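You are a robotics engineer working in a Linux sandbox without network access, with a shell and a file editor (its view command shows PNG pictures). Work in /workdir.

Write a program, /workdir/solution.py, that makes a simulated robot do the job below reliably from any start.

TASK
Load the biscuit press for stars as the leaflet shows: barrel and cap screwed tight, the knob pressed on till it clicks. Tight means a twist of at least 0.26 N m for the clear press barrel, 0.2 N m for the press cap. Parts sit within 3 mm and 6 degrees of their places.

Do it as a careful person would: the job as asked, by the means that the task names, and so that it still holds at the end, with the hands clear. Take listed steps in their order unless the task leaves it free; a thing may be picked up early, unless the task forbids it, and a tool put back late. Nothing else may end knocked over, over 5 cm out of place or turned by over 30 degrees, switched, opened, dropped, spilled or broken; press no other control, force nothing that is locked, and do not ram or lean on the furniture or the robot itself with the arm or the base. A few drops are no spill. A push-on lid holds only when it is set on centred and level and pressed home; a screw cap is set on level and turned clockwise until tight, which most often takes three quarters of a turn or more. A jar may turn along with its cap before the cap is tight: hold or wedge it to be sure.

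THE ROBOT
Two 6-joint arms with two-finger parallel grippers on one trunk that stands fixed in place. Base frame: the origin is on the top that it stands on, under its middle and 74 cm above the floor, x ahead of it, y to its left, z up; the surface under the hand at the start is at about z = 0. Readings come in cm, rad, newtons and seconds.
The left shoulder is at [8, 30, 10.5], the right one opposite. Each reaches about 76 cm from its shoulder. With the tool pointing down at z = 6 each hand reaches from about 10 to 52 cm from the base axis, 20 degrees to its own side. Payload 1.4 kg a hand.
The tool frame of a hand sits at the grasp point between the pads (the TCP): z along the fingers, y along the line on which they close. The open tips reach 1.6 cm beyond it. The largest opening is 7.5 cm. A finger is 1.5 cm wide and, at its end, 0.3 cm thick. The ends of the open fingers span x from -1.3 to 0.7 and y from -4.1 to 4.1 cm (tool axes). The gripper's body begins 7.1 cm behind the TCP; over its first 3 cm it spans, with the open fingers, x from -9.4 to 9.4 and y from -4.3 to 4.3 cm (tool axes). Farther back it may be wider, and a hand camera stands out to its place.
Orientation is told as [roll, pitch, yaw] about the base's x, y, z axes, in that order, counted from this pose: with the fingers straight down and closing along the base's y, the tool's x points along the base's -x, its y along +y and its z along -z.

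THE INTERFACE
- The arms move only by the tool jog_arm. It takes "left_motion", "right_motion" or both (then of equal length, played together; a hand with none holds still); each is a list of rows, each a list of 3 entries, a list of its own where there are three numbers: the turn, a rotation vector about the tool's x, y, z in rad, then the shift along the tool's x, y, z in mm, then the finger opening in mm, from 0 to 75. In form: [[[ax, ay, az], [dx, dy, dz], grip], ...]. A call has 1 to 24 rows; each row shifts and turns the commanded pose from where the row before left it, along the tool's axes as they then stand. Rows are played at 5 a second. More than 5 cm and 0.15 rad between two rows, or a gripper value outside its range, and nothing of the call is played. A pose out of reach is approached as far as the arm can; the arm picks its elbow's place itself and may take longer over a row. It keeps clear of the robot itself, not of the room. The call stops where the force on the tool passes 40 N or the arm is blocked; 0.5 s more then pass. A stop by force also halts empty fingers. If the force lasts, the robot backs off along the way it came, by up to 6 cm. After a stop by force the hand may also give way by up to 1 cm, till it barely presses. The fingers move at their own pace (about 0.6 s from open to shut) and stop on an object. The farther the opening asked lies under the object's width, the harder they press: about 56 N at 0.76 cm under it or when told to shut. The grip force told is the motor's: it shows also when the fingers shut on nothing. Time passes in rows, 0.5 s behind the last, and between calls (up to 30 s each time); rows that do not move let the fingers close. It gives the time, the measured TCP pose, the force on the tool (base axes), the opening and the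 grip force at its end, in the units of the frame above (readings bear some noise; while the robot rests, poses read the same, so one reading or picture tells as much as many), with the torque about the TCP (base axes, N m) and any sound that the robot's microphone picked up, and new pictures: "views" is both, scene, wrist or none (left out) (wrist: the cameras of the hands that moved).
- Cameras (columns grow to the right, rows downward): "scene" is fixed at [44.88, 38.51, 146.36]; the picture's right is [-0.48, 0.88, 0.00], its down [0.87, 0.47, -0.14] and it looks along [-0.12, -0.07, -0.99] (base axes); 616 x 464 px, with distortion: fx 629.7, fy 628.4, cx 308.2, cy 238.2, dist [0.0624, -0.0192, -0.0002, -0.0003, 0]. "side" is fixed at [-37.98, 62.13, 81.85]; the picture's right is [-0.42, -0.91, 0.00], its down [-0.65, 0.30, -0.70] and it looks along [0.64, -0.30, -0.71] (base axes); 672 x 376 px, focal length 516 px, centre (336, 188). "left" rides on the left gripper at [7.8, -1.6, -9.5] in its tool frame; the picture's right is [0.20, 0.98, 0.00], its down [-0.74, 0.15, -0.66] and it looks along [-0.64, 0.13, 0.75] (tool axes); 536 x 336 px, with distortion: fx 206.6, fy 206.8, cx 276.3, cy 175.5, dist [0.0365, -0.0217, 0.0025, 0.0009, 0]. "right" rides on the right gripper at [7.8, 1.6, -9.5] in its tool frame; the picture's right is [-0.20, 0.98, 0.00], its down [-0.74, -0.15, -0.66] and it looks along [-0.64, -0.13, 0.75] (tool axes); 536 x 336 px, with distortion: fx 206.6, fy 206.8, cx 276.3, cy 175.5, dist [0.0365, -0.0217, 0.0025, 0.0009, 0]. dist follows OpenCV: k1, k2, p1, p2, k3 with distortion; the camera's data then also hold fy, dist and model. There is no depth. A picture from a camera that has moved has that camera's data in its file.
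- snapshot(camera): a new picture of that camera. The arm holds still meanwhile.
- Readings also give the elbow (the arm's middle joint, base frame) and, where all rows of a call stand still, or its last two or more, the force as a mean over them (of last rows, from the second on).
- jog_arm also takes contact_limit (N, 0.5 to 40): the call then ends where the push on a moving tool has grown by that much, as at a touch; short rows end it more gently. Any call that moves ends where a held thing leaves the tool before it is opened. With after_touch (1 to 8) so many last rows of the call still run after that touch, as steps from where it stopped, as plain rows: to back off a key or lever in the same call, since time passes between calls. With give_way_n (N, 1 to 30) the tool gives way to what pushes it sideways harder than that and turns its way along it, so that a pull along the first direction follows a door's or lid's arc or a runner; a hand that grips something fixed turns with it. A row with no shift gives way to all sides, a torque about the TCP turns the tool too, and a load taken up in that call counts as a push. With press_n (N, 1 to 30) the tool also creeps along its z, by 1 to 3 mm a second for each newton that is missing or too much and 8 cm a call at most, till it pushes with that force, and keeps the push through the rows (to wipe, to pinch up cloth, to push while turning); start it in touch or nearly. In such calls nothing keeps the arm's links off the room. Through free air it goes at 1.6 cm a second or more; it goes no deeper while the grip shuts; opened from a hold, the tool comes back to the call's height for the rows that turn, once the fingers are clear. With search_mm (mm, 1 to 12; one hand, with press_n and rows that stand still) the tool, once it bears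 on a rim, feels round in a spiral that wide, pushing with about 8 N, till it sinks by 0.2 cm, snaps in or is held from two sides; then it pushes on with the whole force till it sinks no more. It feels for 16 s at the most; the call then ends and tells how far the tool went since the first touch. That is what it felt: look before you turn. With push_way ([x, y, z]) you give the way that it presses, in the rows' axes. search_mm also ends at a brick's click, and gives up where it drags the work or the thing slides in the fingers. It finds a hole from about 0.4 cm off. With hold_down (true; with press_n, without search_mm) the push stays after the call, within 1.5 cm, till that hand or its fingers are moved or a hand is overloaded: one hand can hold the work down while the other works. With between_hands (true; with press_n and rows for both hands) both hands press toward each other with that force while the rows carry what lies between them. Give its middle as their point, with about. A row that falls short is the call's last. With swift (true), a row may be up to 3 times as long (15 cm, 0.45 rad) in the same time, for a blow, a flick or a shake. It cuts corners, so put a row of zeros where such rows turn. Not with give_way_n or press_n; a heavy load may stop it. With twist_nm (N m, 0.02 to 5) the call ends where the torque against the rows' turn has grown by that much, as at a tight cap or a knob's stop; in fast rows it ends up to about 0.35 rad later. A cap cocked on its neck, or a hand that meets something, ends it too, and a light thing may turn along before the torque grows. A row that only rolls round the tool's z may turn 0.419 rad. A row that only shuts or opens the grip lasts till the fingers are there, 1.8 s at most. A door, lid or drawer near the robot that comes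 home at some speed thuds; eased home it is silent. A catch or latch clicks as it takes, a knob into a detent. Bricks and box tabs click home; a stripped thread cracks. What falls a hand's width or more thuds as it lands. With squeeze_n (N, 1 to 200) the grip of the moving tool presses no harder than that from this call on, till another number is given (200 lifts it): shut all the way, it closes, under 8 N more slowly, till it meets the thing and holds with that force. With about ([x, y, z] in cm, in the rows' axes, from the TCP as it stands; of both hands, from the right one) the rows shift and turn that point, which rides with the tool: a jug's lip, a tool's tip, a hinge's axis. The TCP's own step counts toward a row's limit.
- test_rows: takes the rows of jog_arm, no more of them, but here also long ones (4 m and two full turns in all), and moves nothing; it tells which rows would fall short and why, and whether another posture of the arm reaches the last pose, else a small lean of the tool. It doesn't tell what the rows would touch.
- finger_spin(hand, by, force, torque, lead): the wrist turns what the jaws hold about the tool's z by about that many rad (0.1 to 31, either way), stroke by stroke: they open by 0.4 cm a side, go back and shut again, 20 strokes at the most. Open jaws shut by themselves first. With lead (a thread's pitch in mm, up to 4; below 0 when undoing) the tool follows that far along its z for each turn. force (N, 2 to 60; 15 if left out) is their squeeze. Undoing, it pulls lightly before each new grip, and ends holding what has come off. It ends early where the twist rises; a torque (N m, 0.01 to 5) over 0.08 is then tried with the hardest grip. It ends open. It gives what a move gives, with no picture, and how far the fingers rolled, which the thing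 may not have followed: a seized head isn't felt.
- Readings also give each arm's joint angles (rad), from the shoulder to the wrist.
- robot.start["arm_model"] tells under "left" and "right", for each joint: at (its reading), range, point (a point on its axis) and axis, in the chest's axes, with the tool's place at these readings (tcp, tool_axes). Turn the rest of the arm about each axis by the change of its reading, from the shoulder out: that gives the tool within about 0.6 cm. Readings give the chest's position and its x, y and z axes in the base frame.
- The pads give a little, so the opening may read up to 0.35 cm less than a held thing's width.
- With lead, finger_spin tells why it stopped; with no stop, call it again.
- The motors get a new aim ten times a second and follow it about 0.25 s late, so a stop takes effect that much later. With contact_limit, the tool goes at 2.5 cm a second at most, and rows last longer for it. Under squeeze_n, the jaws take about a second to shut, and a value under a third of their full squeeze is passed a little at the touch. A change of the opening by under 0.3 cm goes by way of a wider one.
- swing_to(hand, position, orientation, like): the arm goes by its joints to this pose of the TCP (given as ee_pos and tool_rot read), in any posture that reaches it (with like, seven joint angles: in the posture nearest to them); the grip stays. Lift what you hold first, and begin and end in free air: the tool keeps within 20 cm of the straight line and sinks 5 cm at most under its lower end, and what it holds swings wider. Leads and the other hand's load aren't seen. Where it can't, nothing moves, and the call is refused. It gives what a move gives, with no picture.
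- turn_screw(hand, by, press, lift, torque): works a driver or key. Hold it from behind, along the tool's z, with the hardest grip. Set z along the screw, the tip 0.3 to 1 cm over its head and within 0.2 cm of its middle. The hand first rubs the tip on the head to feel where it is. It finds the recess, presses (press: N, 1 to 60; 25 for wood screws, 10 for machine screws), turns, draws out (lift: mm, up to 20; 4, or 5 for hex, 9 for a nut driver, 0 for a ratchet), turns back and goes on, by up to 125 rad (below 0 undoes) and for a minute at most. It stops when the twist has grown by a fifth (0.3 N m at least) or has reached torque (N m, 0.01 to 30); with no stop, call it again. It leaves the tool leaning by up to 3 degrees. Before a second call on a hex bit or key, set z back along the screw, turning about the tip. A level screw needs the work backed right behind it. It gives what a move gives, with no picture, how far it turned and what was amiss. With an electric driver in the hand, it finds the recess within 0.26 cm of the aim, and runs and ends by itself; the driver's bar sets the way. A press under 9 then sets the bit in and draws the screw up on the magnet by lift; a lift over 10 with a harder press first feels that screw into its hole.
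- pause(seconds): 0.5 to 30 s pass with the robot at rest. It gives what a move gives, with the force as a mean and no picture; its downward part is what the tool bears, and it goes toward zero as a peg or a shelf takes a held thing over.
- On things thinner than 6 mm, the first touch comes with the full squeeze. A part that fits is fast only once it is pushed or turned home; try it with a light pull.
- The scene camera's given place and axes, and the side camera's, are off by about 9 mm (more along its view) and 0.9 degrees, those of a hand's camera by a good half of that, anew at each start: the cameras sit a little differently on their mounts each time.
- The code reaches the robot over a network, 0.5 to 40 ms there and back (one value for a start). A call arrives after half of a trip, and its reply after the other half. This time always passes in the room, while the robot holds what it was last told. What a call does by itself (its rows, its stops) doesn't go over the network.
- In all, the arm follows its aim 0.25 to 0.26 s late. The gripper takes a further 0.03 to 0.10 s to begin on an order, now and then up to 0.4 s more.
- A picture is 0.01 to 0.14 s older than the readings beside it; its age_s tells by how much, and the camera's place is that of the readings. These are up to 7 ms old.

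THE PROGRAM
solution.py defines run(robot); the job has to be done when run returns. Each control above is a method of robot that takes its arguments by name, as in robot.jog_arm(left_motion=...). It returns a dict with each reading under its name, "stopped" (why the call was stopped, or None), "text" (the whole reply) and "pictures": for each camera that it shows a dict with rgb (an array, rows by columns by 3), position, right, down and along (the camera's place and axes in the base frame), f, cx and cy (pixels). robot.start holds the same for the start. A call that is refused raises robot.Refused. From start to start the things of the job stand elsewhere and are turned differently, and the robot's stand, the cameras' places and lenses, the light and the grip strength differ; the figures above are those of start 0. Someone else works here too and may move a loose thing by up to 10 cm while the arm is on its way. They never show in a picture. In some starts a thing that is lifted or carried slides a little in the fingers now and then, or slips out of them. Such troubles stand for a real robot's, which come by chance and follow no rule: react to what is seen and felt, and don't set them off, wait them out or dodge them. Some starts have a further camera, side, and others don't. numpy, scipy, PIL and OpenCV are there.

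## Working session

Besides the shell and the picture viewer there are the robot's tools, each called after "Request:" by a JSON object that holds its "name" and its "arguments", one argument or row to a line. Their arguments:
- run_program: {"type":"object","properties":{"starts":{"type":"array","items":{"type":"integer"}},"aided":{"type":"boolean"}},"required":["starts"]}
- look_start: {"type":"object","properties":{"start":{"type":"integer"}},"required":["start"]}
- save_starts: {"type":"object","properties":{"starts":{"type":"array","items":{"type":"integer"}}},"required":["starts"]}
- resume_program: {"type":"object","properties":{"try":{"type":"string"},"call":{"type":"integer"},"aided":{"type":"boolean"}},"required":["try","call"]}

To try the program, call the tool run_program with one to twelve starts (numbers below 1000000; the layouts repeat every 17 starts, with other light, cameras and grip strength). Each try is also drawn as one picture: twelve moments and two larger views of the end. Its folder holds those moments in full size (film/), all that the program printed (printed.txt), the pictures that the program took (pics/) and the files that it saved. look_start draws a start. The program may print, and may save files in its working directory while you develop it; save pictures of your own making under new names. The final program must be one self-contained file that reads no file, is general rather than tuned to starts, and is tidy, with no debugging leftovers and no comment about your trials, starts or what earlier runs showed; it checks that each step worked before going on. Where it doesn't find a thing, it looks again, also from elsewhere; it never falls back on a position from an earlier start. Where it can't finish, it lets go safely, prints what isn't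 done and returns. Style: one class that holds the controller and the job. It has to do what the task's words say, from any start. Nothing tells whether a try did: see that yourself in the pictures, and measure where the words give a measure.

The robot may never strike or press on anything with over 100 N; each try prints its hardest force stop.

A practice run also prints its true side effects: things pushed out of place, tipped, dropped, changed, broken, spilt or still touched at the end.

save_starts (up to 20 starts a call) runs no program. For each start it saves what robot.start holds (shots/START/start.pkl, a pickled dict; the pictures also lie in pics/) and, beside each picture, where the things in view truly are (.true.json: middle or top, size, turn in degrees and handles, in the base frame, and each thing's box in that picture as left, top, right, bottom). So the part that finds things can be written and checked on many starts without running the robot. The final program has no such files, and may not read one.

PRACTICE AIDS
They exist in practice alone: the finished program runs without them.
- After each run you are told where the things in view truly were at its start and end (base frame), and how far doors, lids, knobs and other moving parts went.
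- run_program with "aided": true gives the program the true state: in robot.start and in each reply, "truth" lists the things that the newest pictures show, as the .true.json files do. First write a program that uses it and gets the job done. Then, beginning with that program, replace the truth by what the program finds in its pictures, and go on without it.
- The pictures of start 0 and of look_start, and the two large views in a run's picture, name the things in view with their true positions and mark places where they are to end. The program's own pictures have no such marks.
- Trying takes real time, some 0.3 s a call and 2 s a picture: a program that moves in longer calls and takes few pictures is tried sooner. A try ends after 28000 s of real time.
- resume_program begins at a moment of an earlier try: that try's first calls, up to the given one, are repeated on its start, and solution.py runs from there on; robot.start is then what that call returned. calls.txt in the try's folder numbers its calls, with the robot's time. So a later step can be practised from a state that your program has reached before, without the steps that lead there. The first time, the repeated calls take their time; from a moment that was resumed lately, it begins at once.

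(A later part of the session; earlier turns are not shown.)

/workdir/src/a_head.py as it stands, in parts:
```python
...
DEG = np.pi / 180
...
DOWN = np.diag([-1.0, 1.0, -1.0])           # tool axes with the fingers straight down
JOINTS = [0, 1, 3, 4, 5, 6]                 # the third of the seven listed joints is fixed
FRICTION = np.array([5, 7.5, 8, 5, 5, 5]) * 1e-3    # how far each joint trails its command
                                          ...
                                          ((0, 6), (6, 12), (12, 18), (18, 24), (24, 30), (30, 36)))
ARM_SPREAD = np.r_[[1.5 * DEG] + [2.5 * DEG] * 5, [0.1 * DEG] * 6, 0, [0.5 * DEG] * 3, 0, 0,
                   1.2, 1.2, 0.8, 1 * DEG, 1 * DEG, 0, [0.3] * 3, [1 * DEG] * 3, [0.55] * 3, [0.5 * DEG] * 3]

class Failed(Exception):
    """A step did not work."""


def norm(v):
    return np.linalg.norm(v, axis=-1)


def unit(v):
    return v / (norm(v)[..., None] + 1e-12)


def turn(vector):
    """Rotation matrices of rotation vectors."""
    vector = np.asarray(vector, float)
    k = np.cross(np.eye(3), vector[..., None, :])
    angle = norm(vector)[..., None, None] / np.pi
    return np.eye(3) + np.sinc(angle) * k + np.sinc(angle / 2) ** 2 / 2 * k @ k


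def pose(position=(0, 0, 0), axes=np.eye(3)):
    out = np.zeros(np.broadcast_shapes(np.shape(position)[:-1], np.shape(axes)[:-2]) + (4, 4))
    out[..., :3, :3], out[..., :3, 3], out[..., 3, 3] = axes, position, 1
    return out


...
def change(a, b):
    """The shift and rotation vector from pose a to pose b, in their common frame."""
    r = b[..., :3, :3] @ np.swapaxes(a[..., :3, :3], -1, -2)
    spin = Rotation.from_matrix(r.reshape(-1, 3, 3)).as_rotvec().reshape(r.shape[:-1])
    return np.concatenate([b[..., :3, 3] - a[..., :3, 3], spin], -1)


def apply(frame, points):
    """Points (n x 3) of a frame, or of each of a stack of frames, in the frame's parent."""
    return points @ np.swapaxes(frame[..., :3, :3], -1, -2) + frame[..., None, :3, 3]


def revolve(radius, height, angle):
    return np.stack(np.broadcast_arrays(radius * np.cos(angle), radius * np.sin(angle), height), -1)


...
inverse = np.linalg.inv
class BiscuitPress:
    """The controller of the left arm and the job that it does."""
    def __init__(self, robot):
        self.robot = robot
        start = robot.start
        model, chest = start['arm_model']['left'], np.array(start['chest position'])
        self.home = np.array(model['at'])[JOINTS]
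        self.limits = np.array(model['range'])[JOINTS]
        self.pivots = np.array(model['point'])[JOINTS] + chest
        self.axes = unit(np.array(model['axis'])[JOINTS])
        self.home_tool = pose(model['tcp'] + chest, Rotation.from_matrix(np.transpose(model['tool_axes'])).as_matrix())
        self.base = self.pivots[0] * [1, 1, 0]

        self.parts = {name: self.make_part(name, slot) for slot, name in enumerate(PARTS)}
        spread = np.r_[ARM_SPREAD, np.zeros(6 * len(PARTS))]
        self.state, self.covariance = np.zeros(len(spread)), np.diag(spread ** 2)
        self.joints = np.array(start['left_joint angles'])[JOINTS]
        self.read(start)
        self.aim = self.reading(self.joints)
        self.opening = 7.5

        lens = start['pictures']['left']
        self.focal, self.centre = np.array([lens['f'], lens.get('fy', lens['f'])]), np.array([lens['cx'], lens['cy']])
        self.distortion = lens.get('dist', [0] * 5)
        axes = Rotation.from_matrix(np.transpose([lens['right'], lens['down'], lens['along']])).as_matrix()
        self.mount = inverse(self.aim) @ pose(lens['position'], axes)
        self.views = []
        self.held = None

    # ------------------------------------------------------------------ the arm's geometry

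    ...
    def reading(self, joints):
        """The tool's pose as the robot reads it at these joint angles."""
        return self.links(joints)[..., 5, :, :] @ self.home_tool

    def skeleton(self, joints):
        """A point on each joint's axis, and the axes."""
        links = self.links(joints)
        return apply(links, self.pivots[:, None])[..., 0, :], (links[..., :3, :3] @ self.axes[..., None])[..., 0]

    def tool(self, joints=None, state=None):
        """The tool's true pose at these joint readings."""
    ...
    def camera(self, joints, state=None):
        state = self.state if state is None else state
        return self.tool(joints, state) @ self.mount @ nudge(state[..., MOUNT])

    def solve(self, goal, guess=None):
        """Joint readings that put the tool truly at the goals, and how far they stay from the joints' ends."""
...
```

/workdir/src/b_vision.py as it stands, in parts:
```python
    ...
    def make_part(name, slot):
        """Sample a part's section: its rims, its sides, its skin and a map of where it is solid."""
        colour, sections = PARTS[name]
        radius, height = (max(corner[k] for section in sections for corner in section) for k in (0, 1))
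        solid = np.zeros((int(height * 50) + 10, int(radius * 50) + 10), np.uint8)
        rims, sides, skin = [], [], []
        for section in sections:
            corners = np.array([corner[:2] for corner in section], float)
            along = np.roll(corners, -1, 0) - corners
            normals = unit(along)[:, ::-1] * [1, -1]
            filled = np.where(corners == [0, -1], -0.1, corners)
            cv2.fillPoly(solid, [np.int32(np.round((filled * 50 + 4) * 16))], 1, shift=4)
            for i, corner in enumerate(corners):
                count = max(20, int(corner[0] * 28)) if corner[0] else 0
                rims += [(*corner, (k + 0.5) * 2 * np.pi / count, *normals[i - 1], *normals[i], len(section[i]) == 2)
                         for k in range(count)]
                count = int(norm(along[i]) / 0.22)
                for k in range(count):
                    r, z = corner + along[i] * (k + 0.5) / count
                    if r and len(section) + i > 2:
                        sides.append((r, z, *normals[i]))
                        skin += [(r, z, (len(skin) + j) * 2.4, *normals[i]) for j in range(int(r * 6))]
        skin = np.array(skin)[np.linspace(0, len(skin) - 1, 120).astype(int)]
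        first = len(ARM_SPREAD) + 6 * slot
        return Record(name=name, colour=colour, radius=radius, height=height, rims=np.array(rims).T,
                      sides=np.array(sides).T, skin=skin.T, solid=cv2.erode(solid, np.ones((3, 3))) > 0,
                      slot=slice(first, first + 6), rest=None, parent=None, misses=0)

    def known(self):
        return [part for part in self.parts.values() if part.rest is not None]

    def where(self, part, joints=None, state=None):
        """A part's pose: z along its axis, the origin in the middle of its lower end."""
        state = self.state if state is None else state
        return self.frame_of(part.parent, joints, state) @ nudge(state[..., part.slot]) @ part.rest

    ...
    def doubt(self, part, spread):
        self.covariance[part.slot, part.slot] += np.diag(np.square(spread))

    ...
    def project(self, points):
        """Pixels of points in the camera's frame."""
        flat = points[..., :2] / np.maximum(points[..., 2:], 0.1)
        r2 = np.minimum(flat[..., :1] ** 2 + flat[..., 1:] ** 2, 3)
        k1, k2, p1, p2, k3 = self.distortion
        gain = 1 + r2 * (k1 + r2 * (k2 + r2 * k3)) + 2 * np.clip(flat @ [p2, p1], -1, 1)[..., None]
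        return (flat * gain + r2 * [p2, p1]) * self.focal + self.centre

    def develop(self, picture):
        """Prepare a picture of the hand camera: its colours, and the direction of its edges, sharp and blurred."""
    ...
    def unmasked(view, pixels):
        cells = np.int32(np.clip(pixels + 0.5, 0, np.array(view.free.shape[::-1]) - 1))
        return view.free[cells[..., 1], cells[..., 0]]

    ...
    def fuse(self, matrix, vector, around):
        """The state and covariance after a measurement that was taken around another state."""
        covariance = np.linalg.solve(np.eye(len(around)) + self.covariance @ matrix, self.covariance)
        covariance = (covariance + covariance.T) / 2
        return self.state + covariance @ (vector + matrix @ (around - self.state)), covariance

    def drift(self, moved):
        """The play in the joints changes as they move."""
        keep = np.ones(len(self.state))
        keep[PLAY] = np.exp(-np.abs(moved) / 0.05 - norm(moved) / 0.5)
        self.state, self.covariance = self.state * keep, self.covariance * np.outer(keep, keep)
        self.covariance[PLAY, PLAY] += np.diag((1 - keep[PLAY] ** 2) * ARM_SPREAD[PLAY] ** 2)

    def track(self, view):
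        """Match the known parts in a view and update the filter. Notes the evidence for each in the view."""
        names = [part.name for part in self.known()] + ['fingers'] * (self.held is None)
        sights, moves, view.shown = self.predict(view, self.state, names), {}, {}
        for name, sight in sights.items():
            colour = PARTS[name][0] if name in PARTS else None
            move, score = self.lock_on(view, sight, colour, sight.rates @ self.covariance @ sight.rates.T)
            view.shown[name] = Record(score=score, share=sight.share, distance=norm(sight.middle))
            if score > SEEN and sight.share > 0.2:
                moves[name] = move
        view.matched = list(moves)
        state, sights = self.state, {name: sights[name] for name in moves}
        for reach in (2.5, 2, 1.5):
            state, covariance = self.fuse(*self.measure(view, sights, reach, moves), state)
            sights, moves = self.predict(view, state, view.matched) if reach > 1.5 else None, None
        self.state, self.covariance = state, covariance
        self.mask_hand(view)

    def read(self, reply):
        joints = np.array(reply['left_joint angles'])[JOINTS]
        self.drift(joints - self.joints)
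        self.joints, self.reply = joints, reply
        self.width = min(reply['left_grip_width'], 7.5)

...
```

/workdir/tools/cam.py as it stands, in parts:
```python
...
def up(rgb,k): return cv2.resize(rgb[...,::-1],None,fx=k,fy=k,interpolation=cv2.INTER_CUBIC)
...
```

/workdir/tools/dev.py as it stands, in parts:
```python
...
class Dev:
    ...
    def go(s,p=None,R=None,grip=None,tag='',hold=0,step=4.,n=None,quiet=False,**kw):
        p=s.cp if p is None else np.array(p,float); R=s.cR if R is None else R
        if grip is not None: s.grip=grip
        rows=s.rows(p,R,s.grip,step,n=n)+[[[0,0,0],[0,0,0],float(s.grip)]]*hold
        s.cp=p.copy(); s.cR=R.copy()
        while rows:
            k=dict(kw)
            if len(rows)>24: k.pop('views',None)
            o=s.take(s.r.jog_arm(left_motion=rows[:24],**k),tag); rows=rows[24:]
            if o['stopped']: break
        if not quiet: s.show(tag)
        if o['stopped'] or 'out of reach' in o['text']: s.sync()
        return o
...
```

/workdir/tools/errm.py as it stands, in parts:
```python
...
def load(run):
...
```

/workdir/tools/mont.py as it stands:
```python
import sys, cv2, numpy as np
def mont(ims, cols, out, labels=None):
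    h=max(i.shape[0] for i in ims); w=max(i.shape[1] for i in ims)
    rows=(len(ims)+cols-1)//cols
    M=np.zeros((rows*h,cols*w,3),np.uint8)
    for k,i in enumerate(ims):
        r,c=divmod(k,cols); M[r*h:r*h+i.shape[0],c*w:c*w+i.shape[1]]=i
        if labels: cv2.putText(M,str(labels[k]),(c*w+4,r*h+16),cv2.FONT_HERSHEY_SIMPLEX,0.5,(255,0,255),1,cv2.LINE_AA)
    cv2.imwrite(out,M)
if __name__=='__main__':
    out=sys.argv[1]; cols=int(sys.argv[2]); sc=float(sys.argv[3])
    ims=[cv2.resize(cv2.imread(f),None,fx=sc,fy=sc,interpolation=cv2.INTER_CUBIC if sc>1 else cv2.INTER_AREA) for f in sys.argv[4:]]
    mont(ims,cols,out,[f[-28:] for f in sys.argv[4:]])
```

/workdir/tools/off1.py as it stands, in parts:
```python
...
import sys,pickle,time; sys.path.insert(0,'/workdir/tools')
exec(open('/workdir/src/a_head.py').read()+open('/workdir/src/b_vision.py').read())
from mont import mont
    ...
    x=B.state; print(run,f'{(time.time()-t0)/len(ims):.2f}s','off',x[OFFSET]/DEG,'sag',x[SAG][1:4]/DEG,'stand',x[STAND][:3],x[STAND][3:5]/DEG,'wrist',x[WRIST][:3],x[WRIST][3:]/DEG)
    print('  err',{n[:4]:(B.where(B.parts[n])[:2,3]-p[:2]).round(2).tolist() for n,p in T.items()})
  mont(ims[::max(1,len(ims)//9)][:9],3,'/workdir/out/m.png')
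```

```bash
cd /workdir && cat >> tools/off1.py <<'E'
E
python3 - <<'E'
s=open('/workdir/tools/off1.py').read()
s=s.replace("    print('  err'","    for P in ([39.6,29.6,12.5],[35,20,3],[50,20,3],[15,15,3]):\n        q=B.solve(pose(P,turn([0,0,np.arctan2(P[1]-30,P[0]-6)])@turn([0,-.1,0])@DOWN))[0]; print('  tcp',change(B.reading(q),B.tool(q))/[1,1,1,DEG,DEG,DEG],end='')\n    print()\n    print('  err'")
open('/workdir/tools/off1.py','w').write(s)
E
python3 tools/off1.py 0.04 runs/005_start6 runs/004_start1 runs/006_start{0,3,5,7,11,13} | grep tcp
```

```text
  tcp [-0.12 -0.07 -0.11 -0.43  2.66 -0.55]  tcp [ 0.    0.37 -0.14  0.82  2.56 -0.54]  tcp [-0.08  0.25 -0.18  0.42  2.72 -0.54]  tcp [ 0.61  1.11 -0.28  3.04  1.01 -0.52]
  tcp [-0.14 -0.03 -0.13  0.47  3.03  3.41]  tcp [-0.02  0.46 -0.12  1.59  2.6   3.41]  tcp [-0.06  0.26 -0.15  1.26  2.96  3.41]  tcp [ 0.76  1.27 -0.25  3.13  0.52  3.43]
  tcp [-0.03  0.05  0.02 -2.02 -0.85  1.18]  tcp [ 0.1  -0.   -0.07 -1.69 -0.24  1.18]  tcp [ 0.11  0.17  0.14 -1.83 -0.46  1.18]  tcp [-0.12 -0.09 -0.41 -0.42  0.55  1.17]
  tcp [-0.15  0.1  -0.29  2.03  2.94  0.21]  tcp [ 0.06  0.55 -0.28  3.15  2.    0.22]  tcp [-0.03  0.26 -0.13  2.77  2.2   0.22]  tcp [ 1.08  1.31 -0.43  4.31 -1.02  0.26]
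  tcp [-0.07  0.02 -0.08  1.06  1.04 -1.39]  tcp [ 0.2   0.21 -0.11  1.75  0.49 -1.38]  tcp [ 0.11  0.15 -0.02  1.56  0.78 -1.38]  tcp [ 0.78  0.43 -0.36  2.42 -1.28 -1.35]
  tcp [-0.21 -0.02  0.06 -2.13 -3.3  -1.12]  tcp [-0.16 -0.45  0.01 -2.81 -2.51 -1.13]  tcp [-0.15 -0.09  0.1  -2.62 -2.83 -1.13]  tcp [-0.81 -1.25 -0.12 -3.3  -0.38 -1.14]
  tcp [-0.01  0.05  0.06 -1.71 -4.65 -0.69]  tcp [ 0.06 -0.61  0.01 -2.87 -3.95 -0.69]  tcp [ 0.01 -0.23 -0.03 -2.47 -4.04 -0.69]  tcp [-0.87 -1.82 -0.11 -4.46 -1.59 -0.7 ]
  tcp [ 0.03  0.07 -0.1   0.25  0.44 -2.08]  tcp [ 0.29  0.1  -0.12  0.53  0.26 -2.08]  tcp [ 0.2   0.16 -0.03  0.45  0.36 -2.08]  tcp [ 0.52  0.06 -0.26  0.87 -0.38 -2.08]
```

```bash
cd /workdir && python3 - <<'E'
import pickle,glob,numpy as np
for s in range(17):
    st=pickle.load(open(f'shots/{s}/start.pkl','rb'))
    import json
    T={}
    for f in glob.glob(f'shots/{s}/**/*.true.json',recursive=True):
        d=json.load(open(f))
        for t in (d if isinstance(d,list) else d.get('things',d.get('truth',[]))): T[t['name']]=t
    if s==0: print(list(T)); print(T['leaflet']); print(T['clear press barrel']); print(T['disc rest'])
    L=T['leaflet']; print(s,L['centre'],L['yaw'],L['size'],[(k,v['centre'],v['size']) for k,v in T.items() if 'kettle' in k or 'pan' in k], len(T))
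E
cat tools/lay.py; grep -o "test_rows.\{0,400\}" -r runs/*/printed.txt | head -3
```

```text
['press foot', 'star disc', 'sealing ring', 'roll of chilled dough', 'plunger', 'brass stop sleeve', 'clear press barrel', 'press cap', 'palm knob', 'clover disc', 'disc rest', 'ribbon disc', 'dough dish', 'leaflet']
{'name': 'leaflet', 'centre': [27.4, -7.1, 13.3], 'size': [42.0, 19.3, 26.5], 'yaw': 177.0, 'tilt': 0, 'foot_top_z': [0.0, 26.5], 'box': [-52, -43, 41, 139]}
{'name': 'clear press barrel', 'centre': [-5.9, 12.7, 2.5], 'size': [5.2, 5.2, 11.0], 'yaw': 130.0, 'tilt': 90, 'foot_top_z': [-0.6, 5.6]}
{'name': 'disc rest', 'centre': [47.7, 23.4, 0.9], 'size': [29.0, 6.0, 1.8], 'yaw': 87.0, 'tilt': 0, 'foot_top_z': [0.0, 1.8], 'box': [69, 83, 331, 189]}
0 [27.4, -7.1, 13.3] 177.0 [42.0, 19.3, 26.5] [] 14
1 [39.8, -13.1, 13.3] -168.0 [42.0, 19.3, 26.5] [] 14
2 [33.2, -10.0, 13.3] -170.0 [42.0, 19.3, 26.5] [] 14
3 [44.6, -9.7, 13.3] -170.0 [42.0, 19.3, 26.5] [] 14
4 [32.9, -9.0, 13.3] 177.0 [42.0, 19.3, 26.5] [] 14
5 [45.1, -7.1, 13.3] -175.0 [42.0, 19.3, 26.5] [] 14
6 [45.6, -11.4, 13.3] -170.0 [42.0, 19.3, 26.5] [] 14
7 [39.0, -16.0, 13.3] 169.0 [42.0, 19.3, 26.5] [] 14
8 [43.0, -10.6, 13.3] 167.0 [42.0, 19.3, 26.5] [] 14
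9 [42.8, -7.3, 13.3] 173.0 [42.0, 19.3, 26.5] [] 14
10 [35.6, -13.1, 13.3] 177.0 [42.0, 19.3, 26.5] [] 14
11 [48.9, -6.8, 13.3] 179.0 [42.0, 19.3, 26.5] [] 14
12 [42.3, -10.6, 13.3] -180.0 [42.0, 19.3, 26.5] [] 14
13 [30.9, -12.5, 13.3] 174.0 [42.0, 19.3, 26.5] [] 14
14 [32.9, -10.2, 13.3] 176.0 [42.0, 19.3, 26.5] [] 14
15 [28.3, -9.3, 13.3] -172.0 [42.0, 19.3, 26.5] [] 14
16 [39.0, -14.7, 13.3] -174.0 [42.0, 19.3, 26.5] [] 14
import json,glob,pickle,sys
names=['press foot','clear press barrel','roll of chilled dough','plunger','press cap','brass stop sleeve','palm knob','disc rest','star disc','sealing ring','dough dish','leaflet']
for s in map(int,sys.argv[1:]):
    T={}
    for f in glob.glob(f'shots/{s}/pics/*.true.json'):
        for t in json.load(open(f))['things']: T[t['name']]=t
    st=pickle.load(open(f'shots/{s}/start.pkl','rb'))
    print(s,s%17,len(st['pictures']), st['pictures']['scene']['position'], st['pictures']['scene']['f'],st['pictures']['left']['f'],st['pictures']['left']['cx'],st['pictures']['left']['rgb'].shape)
    print('   ',' | '.join(f"{n.split()[-1] if n!='star disc' else 'star'} {T[n]['centre'][0]:.0f},{T[n]['centre'][1]:.0f}"+(f" T{T[n]['tilt']} y{T[n]['yaw']}" if T[n]['tilt'] else '')+(f" y{T[n]['yaw']}" if n in('disc rest','leaflet') else '') if n in T else n+' ?' for n in names), [n for n in T if n not in names and 'disc' not in n])
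```

```bash
cd /workdir && python3 - <<'E'
import sys; sys.path.insert(0,'tools')
from cam import *; from mont import mont
ims=[]
for s in (0,7,11,13):
    st=pickle.load(open(f'shots/{s}/start.pkl','rb')); ims.append(up(st['pictures']['side']['rgb'],1.3))
mont(ims,2,'out/m.png')
E
```

```text
(no output)
```

View /workdir/out/m.png

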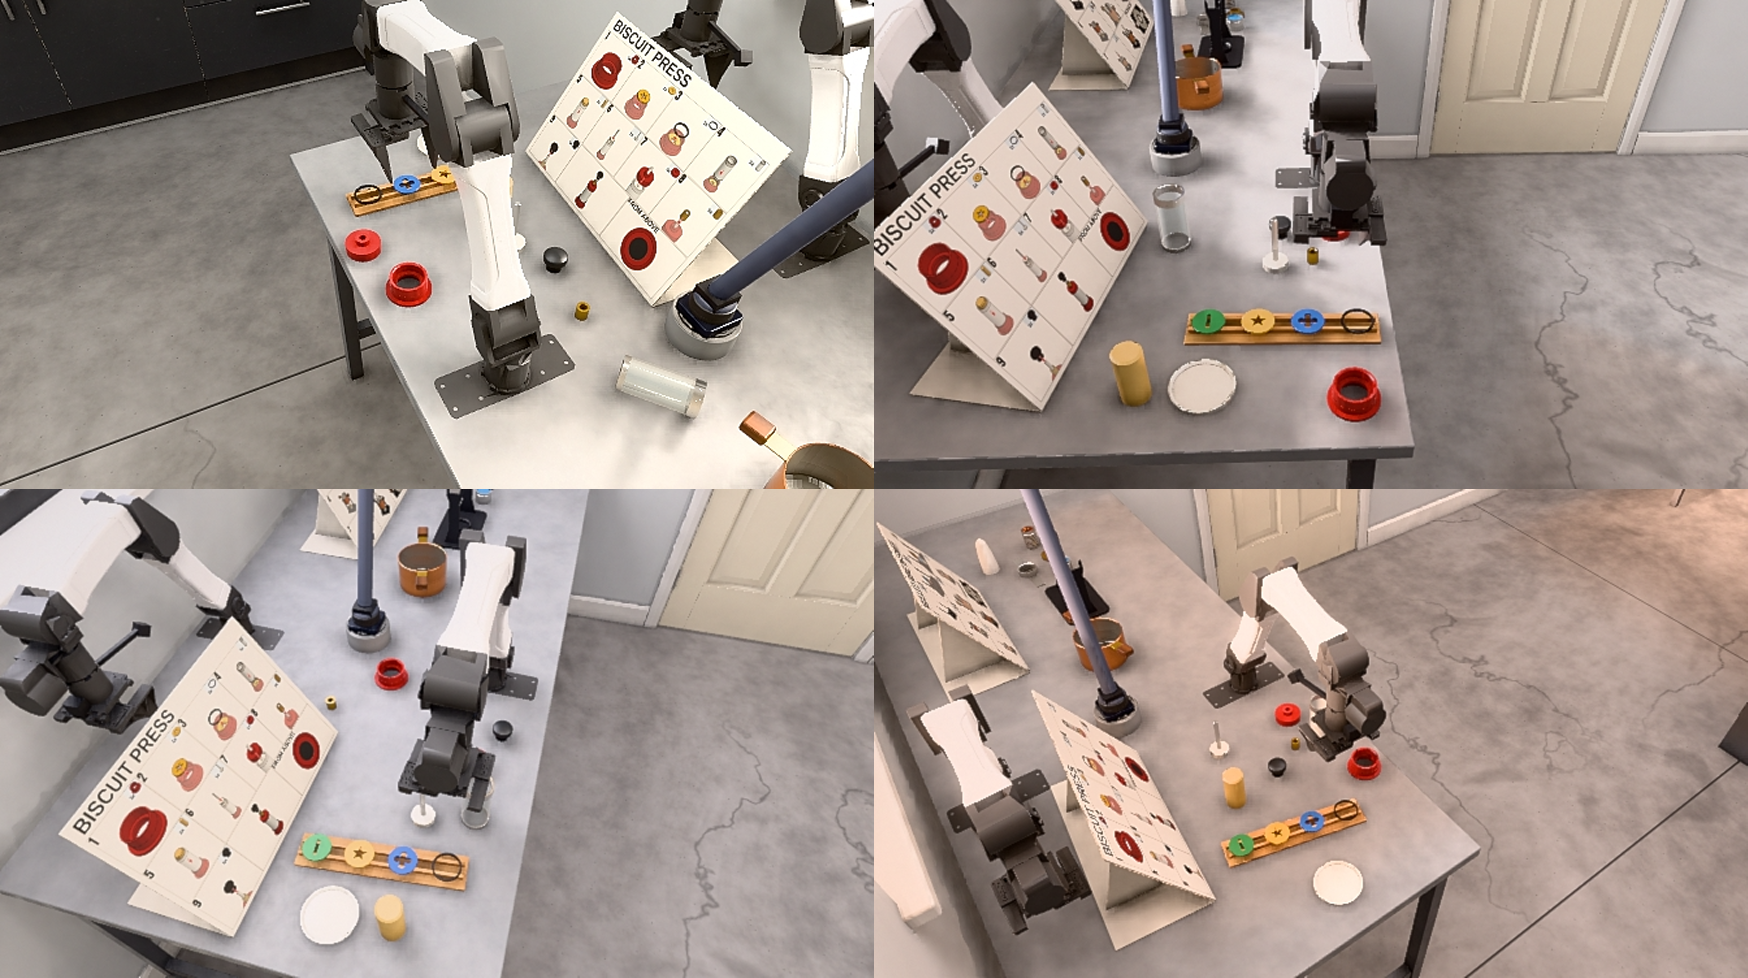

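```bash
cd /workdir && python3 - <<'E'
s=open('src/a_head.py').read()
old=s[s.index("ARM_SPREAD = "):s.index("class Failed")]
new='''ARM_SPREAD = np.r_[np.array([0.8, 1, 1, 3, 2, 2]) * DEG, [0.1 * DEG] * 6, 0, [0.4 * DEG] * 3, 0, 0,
                   2, 2, 1, 0.5 * DEG, 1 * DEG, 0, [0.2] * 3, [0.5 * DEG] * 3, [0.55] * 3, [0.5 * DEG] * 3]
SEEN = 0.25                                 # the least evidence that counts as seeing a part

# Spheres (x, y, z, radius) that cover a finger, and the rest of the hand with its camera.
FINGER_SPHERES = np.array([(x, size, z, size) for z, far, size in
                           ((1.4, -0.9, 0.18), (0.5, -1.5, 0.24), (-0.8, -2.6, 0.35), (-2.3, -4, 0.6), (-4, -5.5, 1),
                            (-5.8, -7, 1.3)) for x in np.linspace(0.7 - size, far + size, 3)])
HAND_SPHERES = np.array([(x, y, -8.6, 1.6) for x in (-0.6, -3.1, -5.6, -8) for y in (-4.6, -2.3, 0, 2.3, 4.6)] +
                        [(-4.4, 0, -12, 3.6), (-4.4, 0, -16.5, 4), (8.2, -0.8, -10, 3), (5, -0.8, -12.5, 1.3),
                         (2, -0.8, -14, 1.3)])

# How each part is gripped: the height of the pads on it, its width there, and the tool's tilts that will do.
PAD = np.array([-0.2, 0, 0.6])
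GRIPS = {'foot': (2.4, 6.0, (10, 20, 30)), 'star disc': (0.75, 4.9, (0, 8, 16)), 'ring': (0.75, 5.0, (0, 8, 16)),
         'barrel': (9.9, 5.1, (15, 20, 25)), 'dough': (8.8, 4.1, (18, 22, 26, 30)), 'plunger': (8.8, 1.0, (18, 22, 26, 30)),
         'cap': (1.65, 6.0, (18, 21, 24, 27)), 'sleeve': (1.7, 2.0, (18, 21, 24, 27)), 'knob': (2.6, 3.95, (18, 22, 26, 30))}
STANDING = np.array([1, 1, 0.02, 0, 0, 0])  # the ways in which a standing part can be off


'''
s=s.replace(old,new)
s=s.replace("""        self.read(start)
        self.aim = self.reading(self.joints)
        self.opening = 7.5
""","""        self.read(start)
        self.aim, self.bias, self.opening = self.joints, np.zeros(6), 7.5
        # At the start the fingertips are where they are read, give or take little.
        tools = self.tool(self.joints, 1e-5 * np.eye(len(spread) + 1, len(spread), -1))
        rates = (tools[1:, :3, 3] - tools[0, :3, 3]) / 1e-5
        self.covariance = self.fuse(rates @ rates.T / 0.2 ** 2, self.state, self.state)[1]
""")
s=s.replace("self.mount = inverse(self.aim) @","self.mount = inverse(self.reading(self.joints)) @")
s=s.replace("        self.held = None\n","        self.held = None\n        self.leaflet = None\n")
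open('src/a_head.py','w').write(s)
s=open('src/b_vision.py').read()
s=s[:s.index("    def read(self, reply)")]
s=s.replace("rims, sides, skin = [], [], []","rims, sides, skin, drums = [], [], [], []")
s=s.replace("""                count = int(norm(along[i]) / 0.22)
""","""                if along[i, 1] > 0:
                    drums.append((max(corner[0], corner[0] + along[i, 0]), corner[1], corner[1] + along[i, 1]))
                count = int(norm(along[i]) / 0.22)
""")
s=s.replace("slot=slice(first, first + 6), rest=None","drums=drums, slot=slice(first, first + 6), rest=None")
s=s.replace("""            filled = np.where(corners == [0, -1], -0.1, corners)
            cv2.fillPoly(solid, [np.int32(np.round((filled * 50 + 4) * 16))], 1, shift=4)
""","""            filled = np.where(corners[:, :1] == 0, corners - [0.1, 0], corners)
            cv2.fillPoly(solid, [np.int32(np.round((filled * 50 + 4) * 16))], 1, shift=4)
""")
s=s.replace("def track(self, view):","def track(self, view, fingers=False):").replace("['fingers'] * (self.held is None)","['fingers'] * fingers")
open('src/b_vision.py','w').write(s)
E
cat > src/c_motion.py <<'E'
    # ------------------------------------------------------------------ moving

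    def read(self, reply):
        joints = np.array(reply['left_joint angles'])[JOINTS]
        self.drift(joints - self.joints)
        self.joints, self.reply = joints, reply
        self.width = min(reply['left_grip_width'], 7.5)

    def rows(self, path, pace):
        """The rows that lead through some joint angles with the joints' friction allowed for, and their last aim."""
        path = np.vstack([self.joints, np.reshape(path, (-1, 6))])
        lag, aims = np.clip(self.aim - self.bias - self.joints, -FRICTION, FRICTION), [self.aim]
        for before, joints in zip(path, path[1:]):
            lag = np.clip(lag + 8 * (joints - before), -FRICTION, FRICTION)
            aims.append(np.clip(joints + lag + self.bias, self.limits[:, 0] + 0.004, self.limits[:, 1] - 0.004))
        dense = np.linspace(aims[:-1], aims[1:], 20, endpoint=False, axis=1).reshape(-1, 6)
        dense = np.vstack([dense, aims[-1]])
        poses = self.reading(dense)
        steps = change(poses[:-1], poses[1:])
        progress = np.r_[0, np.cumsum(np.maximum(norm(steps[:, :3]) / pace, norm(steps[:, 3:]) / 0.135) + 1e-9)]
        marks = np.linspace(0, progress[-1], int(progress[-1]) + 2)
        poses = self.reading(np.stack([np.interp(marks, progress, column) for column in dense.T], 1))
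        steps = change(np.eye(4), inverse(poses[:-1]) @ poses[1:])
        return [[step[3:].tolist(), (step[:3] * 10).tolist(), 10 * self.opening] for step in steps], aims[-1]

    def play(self, path=(), pace=3.5, look=False, **options):
        """Move through some joint angles, or only the fingers. Returns why the arm did not get there, if it didn't."""
        still = [[[0, 0, 0], [0, 0, 0], 10 * self.opening]]
        rows, aim = self.rows(path, pace) if len(path) else (still, self.aim)
        rows += still * look
        for first in range(0, len(rows), 24):
            views = {'views': 'wrist'} if look and first + 24 >= len(rows) else {}
            self.read(self.robot.jog_arm(left_motion=rows[first:first + 24], **views, **options))
            trouble = self.reply['stopped'] or ('out of reach' if 'out of reach' in self.reply['text'] else None)
            if trouble:
                break
        self.aim = aim
        if trouble or 'press_n' in options:
            self.aim, self.bias = self.joints, np.zeros(6)
        if look:
            self.look(None if trouble else self.reply)
        return trouble

    def look(self, reply=None):
        """Take in a picture of the hand camera."""
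        reply = reply or self.robot.snapshot(camera='left')
        view = self.develop(reply['pictures']['left'])
        if self.held:
            self.doubt(self.held, [0.02, 0.005, 0.02, 0.1 * DEG, 0.3 * DEG, 0.1 * DEG])
        self.track(view, fingers=self.surveying)
        self.views = self.views[-15:] + [view]
        return view

    def fingers(self, opening, **options):
        self.opening = float(np.clip(opening, 0, 7.5))
        return self.play(**options)

    def reach(self, goal, about=None):
        """Joint angles for poses of the tool, tilted outward about a point as far as the joints' ends demand."""
        about = goal[..., :3, 3] if about is None else about
        across = unit(np.cross(goal[..., :3, 3] - self.base, Z))
        tilts = np.r_[0:8:1, 8:20:2, 20:50:4].reshape(-1, *[1] * across.ndim) * DEG
        joints, room = self.solve(pose(about, turn(across * tilts)) @ pose(-about) @ goal)
        first = (room > 0.015).argmax(0)
        return np.take_along_axis(joints, first[None, ..., None], 0)[0], room.max(0) > 0.015

    def glide(self, goal, pace=1.0, **options):
        """Move the tool straight to a pose."""
        start = self.tool()
        way = change(start, goal)
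        steps = way * np.linspace(0, 1, 2 + int(max(norm(way[:3]) / 0.8, norm(way[3:]) / 0.1)))[1:, None]
        path, possible = self.reach(pose(start[:3, 3] + steps[:, :3], turn(steps[:, 3:]) @ start[:3, :3]))
        if not possible.all():
            raise Failed('a place is out of reach')
        return self.play(path, pace, **options)

    def settle(self, goal, point=None, within=0.05):
        """Creep till a point of the tool is where the goal puts it."""
        point = PAD[None] if point is None else point[None]
        target = self.reach(goal, apply(goal, point)[0])[0]
        for _ in range(5):
            excess = self.aim - self.bias - self.joints
            self.bias = self.bias + excess - np.clip(excess, -FRICTION, FRICTION)
            miss = (apply(self.tool(), point) - apply(self.tool(target), point))[0]
            if norm(miss * [1, 1, 0.6]) < within and np.abs(target - self.joints).max() < 0.008:
                break
            self.play([target])

    # ------------------------------------------------------------------ keeping clear

    def spheres(self, joints, opening, load=None):
        """Spheres that cover the fingers, the hand, a load (points in the tool's frame) and the arm."""
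        finger = FINGER_SPHERES + [0, opening / 2, 0, 0]
        load = np.zeros((0, 3)) if load is None else load
        hand = np.vstack([finger, finger * [1, -1, 1, 1], np.c_[load, np.full(len(load), 0.05)], HAND_SPHERES])
        points, axes = self.skeleton(joints)
        arm = [points[..., j, :] + share * (points[..., j + 1, :] - points[..., j, :])
               for j, shares in ((1, (0.4, 0.6, 0.8)), (2, (0, 0.2, 0.4, 0.6, 0.8)), (3, (0, 1))) for share in shares]
        arm = np.stack(arm + [points[..., 4, :] + 3.5 * axes[..., 4, :]], -2)
        return np.concatenate([apply(self.tool(joints), hand[:, :3]), arm], -2), np.r_[hand[:, 3], [3.8] * arm.shape[-2]]

    @staticmethod
    def to_drum(points, radius, low, high):
        """Distance from points to an upright cylinder on the z axis."""
        out = np.maximum(np.hypot(points[..., 0], points[..., 1]) - radius, 0)
        return np.hypot(out, np.maximum(np.maximum(low - points[..., 2], points[..., 2] - high), 0))

    def to_part(self, part, points, placed=None):
        points = apply(inverse(self.where(part) if placed is None else placed), points)
        return np.min([self.to_drum(points, *drum) for drum in part.drums], 0)

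    def to_room(self, points):
        """Distance from points to the trunk, the space behind it, the leaflet and the disc rest."""
        def to_box(frame, low, high):
            local = apply(inverse(frame), points)
            return norm(np.maximum(np.maximum(low - local, local - high), 0))

        gaps = [self.to_drum(points, 6, 0, 9), self.to_drum(points, 3, 0, 150),
                to_box(np.eye(4), np.array([-99, -99, 0]), np.array([-14, 12, 15]))]
        if self.leaflet is not None:
            gaps.append(to_box(self.leaflet, np.array([-21, -30, 0]), np.array([21, 0, 32.6])))
        if self.rest is not None:
            gaps += [to_box(self.rest, np.array([-14.5, -3, 0]), np.array([14.5, 3, 0.7])),
                     to_box(self.rest, np.array([-14.5, -1.5, 0]), np.array([14.5, 1.5, 1.8]))]
        return np.min(gaps, 0)

    def clearance(self, joints, opening=None, load=None, skip=(), straddled=None):
        """The least gap between the arm with its load and everything else, at each set of joint angles."""
        centres, radii = self.spheres(joints, self.opening if opening is None else opening, load)
        fingers, loaded = 2 * len(FINGER_SPHERES), 2 * len(FINGER_SPHERES) + (0 if load is None else len(load))
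        hand = slice(0, loaded + len(HAND_SPHERES))
        gaps = np.minimum(self.to_room(centres), centres[..., 2] + 3 * (np.arange(len(radii)) < loaded) * (straddled is not None))
        shoulder, elbow = np.moveaxis(self.skeleton(joints)[0][..., None, 1:3, :], -2, 0)
        upper, own = unit(elbow - shoulder), centres[..., hand, :] - shoulder
        along = np.clip((own * upper).sum(-1), 0, 26)[..., None]
        gaps[..., hand] = np.min([gaps[..., hand], norm(own - along * upper) - 4,
                                  self.to_drum(centres[..., hand, :] - self.base, 5, 0, 14)], 0)
        for part in self.known():
            if part is not self.held and part.name not in skip and part.parent != getattr(self.held, 'name', ''):
                first = fingers if part is straddled else 0
                gaps[..., first:] = np.minimum(gaps[..., first:], self.to_part(part, centres[..., first:, :]))
        return np.minimum((gaps - radii).min(-1), 4)

    def load(self, part, local):
        """Points that cover a part which lies at a pose in the tool's frame."""
        angles = np.arange(8) * np.pi / 4
        return apply(local, np.vstack([revolve(radius, z, angles) for radius, low, high in part.drums
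                                       for z in np.linspace(low, high, 1 + int((high - low + 1.5) / 2))]))

    def grasped(self):
        """The held part's pose in the tool's frame."""
        return inverse(self.tool()) @ self.where(self.held)

    def column(self, joints):
        """Joint angles that raise the tool straight from a pose, and the heights that they reach."""
        start = self.tool(joints)
        rises = np.arange(0, max(2, 33 - start[2, 3]), 1.5)
        path, possible = self.reach(pose(rises[:, None] * Z) @ start)
        path[0], possible[0] = joints, True
        count = np.cumprod(possible).sum()
        return path[:count], start[2, 3] + rises[:count]

    def route(self, goal, straddled=None):
        """A clear path to some joint angles: up, across and down, no higher than need be."""
        load = self.load(self.held, self.grasped()) if self.held else None
        (up, up_heights), (down, down_heights) = self.column(self.joints), self.column(goal)
        gaps = [self.clearance(path, load=load, straddled=straddled) for path in (up, down)]
        gaps = [np.minimum.accumulate(np.where(gap > min(gap[0] - 0.15, 1.2), 4, gap)) for gap in gaps]
        best, widest = None, 0.3
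        for height in np.arange(3, 34, 3):
            i, j = (max(np.searchsorted(heights, height) - 1, 0) for heights in (up_heights, down_heights))
            bends = [[]] + [[np.r_[share * up[i, 0] + (1 - share) * down[j, 0], 0.2, 1.2, 0.8, np.pi / 2,
                                   (up[i, 5] + down[j, 5]) / 2]] for share in (0.5, 0.9, 0.1) if height > 30]
            for bend in bends:
                ends = np.array([up[i], *bend, down[j]])
                across = np.linspace(ends[:-1], ends[1:], 4 + int(np.abs(np.diff(ends, axis=0)).max() / 0.05), axis=1).reshape(-1, 6)
                gap = min(self.clearance(across, load=load).min(), gaps[0][i], gaps[1][j])
                if gap > widest:
                    best, widest = np.vstack([up[1:i + 1], across[1:], down[:j][::-1]]), gap
                if gap > 1.8:
                    return best
        if best is None:
            raise Failed('no clear way for the arm')
        return best

    def travel(self, goal, look=True, straddled=None):
        """Go to some joint angles by a clear path."""
        self.bias = np.clip(self.bias, -0.01, 0.01)
        trouble = self.play(self.route(goal, straddled), 3 if self.held else 4.5, look)
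        if trouble and np.abs(self.joints - goal).max() > 0.08:
            raise Failed(f'the arm was held up ({trouble})')

E
python3 - <<'E'
import re
s=open('/workdir/src/a_head.py').read()
s=s.replace("        self.leaflet = None\n","        self.leaflet = self.rest = None\n        self.surveying = True\n")
open('/workdir/src/a_head.py','w').write(s)
E
cat > tools/cover.py <<'E'
# choose survey poses by coverage
import sys,pickle; exec(''.join(open(f'/workdir/src/{f}.py').read() for f in ('a_head','b_vision','c_motion')))
st=pickle.load(open('/workdir/shots/1/start.pkl','rb')); B=BiscuitPress(Record(start=st)); v=B.develop(st['pictures']['left'])
G=np.array([(x,y,0.) for x in np.arange(-12,73,2.) for y in np.arange(-4,42,2.)]); r=norm(G-B.base); G=G[(r>11)&(r<69)&(norm(G)>8)&((G[:,0]>0)|(G[:,1]>6))]
C=[(r,az,z,t,ro) for r in range(16,50,4) for az in range(-130,61,10) for z,t in((16,7),(16,14),(19,14),(22,20)) for ro in(-90,-60,-30,0,30,60,90)]
def mk(c):
    r,az,z,t,ro=np.array(c,float).T; return pose(B.base+revolve(r,z,az*DEG),turn(Z*az[:,None]*DEG)@turn(-Y*t[:,None]*DEG)@DOWN@turn(Z*ro[:,None]*DEG))
T=mk(C); q,room=B.solve(T); cen,rad=B.spheres(q,7.5)
ok=(room>0.05)&(B.clearance(q)>2.5)&((cen[...,1]-rad+0.6*np.minimum(cen[...,2],26)>14).all(1))&((cen[...,2]-rad).min(1)>13.5)
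C=[c for c,k in zip(C,ok) if k]; q=q[ok]; print(len(C),len(G))
back=inverse(B.camera(q))
def vis(P):
    X=apply(back,P); return B.unmasked(v,B.project(X))&(X[...,2]>3),norm(X)
lo,d=vis(G); Q=np.mean([vis(G+o)[0] for o in([2,0,1],[-2,0,1],[0,2,1],[0,-2,1])],0)*lo*np.clip((52-d)/22,0,1); Hh=vis(G+[0,0,10])[0]*Q
def val(a,b): return (1-np.exp(-a/1.0)).mean(-1)+0.7*(1-np.exp(-b/1.0)).mean(-1)
for n in (9,11):
    S=[]
    for k in range(n): S.append(int(val(Q[S].sum(0)+Q,Hh[S].sum(0)+Hh).argmax()))
    for it in range(4):
        for k in range(n): R=S[:k]+S[k+1:]; S[k]=int(val(Q[R].sum(0)+Q,Hh[R].sum(0)+Hh).argmax())
    print(sorted([C[i] for i in S],key=lambda c:-c[1])); a=Q[S].sum(0); b=Hh[S].sum(0); print(np.percentile(a,[0,2,10,50]).round(1),np.percentile(b,[0,2,10,50]).round(1))
for y in np.arange(40,-5,-2): print(''.join((lambda k:f'{min(9,int(a[k][0]))}' if k.any() else ' ')((G[:,0]==x)&(G[:,1]==y)) for x in np.arange(-12,73,2)),'   ',''.join((lambda k:f'{min(9,int(b[k][0]))}' if k.any() else ' ')((G[:,0]==x)&(G[:,1]==y)) for x in np.arange(-12,73,2)))
E
time python3 tools/cover.py
```

```text
2449 817
[(32, 10, 16, 7, 90), (20, -10, 16, 7, 60), (44, -10, 16, 14, 30), (44, -20, 16, 14, 30), (44, -20, 16, 14, -30), (16, -40, 16, 7, -30), (20, -50, 16, 7, 60), (20, -60, 16, 7, 60), (16, -130, 16, 7, 60)]
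[0.5 0.8 1.1 2.5] [0.  0.  0.9 1.9]
[(32, 0, 16, 7, 90), (44, -10, 16, 14, 30), (40, -10, 16, 14, -30), (44, -20, 16, 14, 30), (16, -20, 16, 7, 30), (44, -20, 16, 14, -30), (20, -20, 16, 7, -30), (16, -40, 16, 7, -30), (20, -60, 16, 7, 60), (16, -70, 16, 7, 60), (16, -130, 16, 7, 60)]
[0.7 0.9 1.7 2.9] [0.  0.  1.  2.2]
0000000     0111111122222212122111221211100     0000000     0000111122111111111001110011000
000000       111111222222111333222222221111     000000       001111222110111222112210111100
00000         11112222232233333322333222211     00000         11112221111222333212222111100
0000           2123333333344433333333222211     0000           2123332112233432222322211100
0001           2233333323444433344343322211     0001           2233322113333432223222221111
0011           2343333223444443444443322221     0011           2243322223334442343333322211
1111           3334333222444444444443322222     0011           2334333212344443443333322221
1111           3333333333344444455433333221     0011           2332332101133324443332222211
11122         22333333333234444555444333211     00011         22333332112233333343333222211
112222       222333333333223444555444333211     111011       122333322222223333333444311111
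1222222     2222333333233222445544444322211     1111112     2222333322233222333443333322211
2222222222223443233332233222345444343322211     1111222222223343133321122212344443233322211
2222222222233444444322232222455444333332211     1112222221233444333222222222344344221211111
2222222122333444444333233223445444333332211     1221111012333444323333233213344333332222111
1222222123333444443443333234444443333322211     1111111012113444322333332223334332333222111
1111111122333444433333333344444443233222211     0011111001122333332233222244233331122221100
111111 12223334433233333344444444322221111      011111 00012233332223322213221132211121110 
         122333333233333444433334322222111               012223312232322222222232222111111 
          2223333322322344333333333222221                 1222231122322222122212122222111  
          2223333322333344333223232221111                 1212231122232122122212122221111  
           222333222233333332222112221111                  212231122221022222211111121111  
          221222222222333332222211121111                  111122111221101111110110111111   
          111112211112232222221111111111                  111111111111111111110010011110   
real	0m4.341s
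user	0m3.831s
sys	0m0.735s
```

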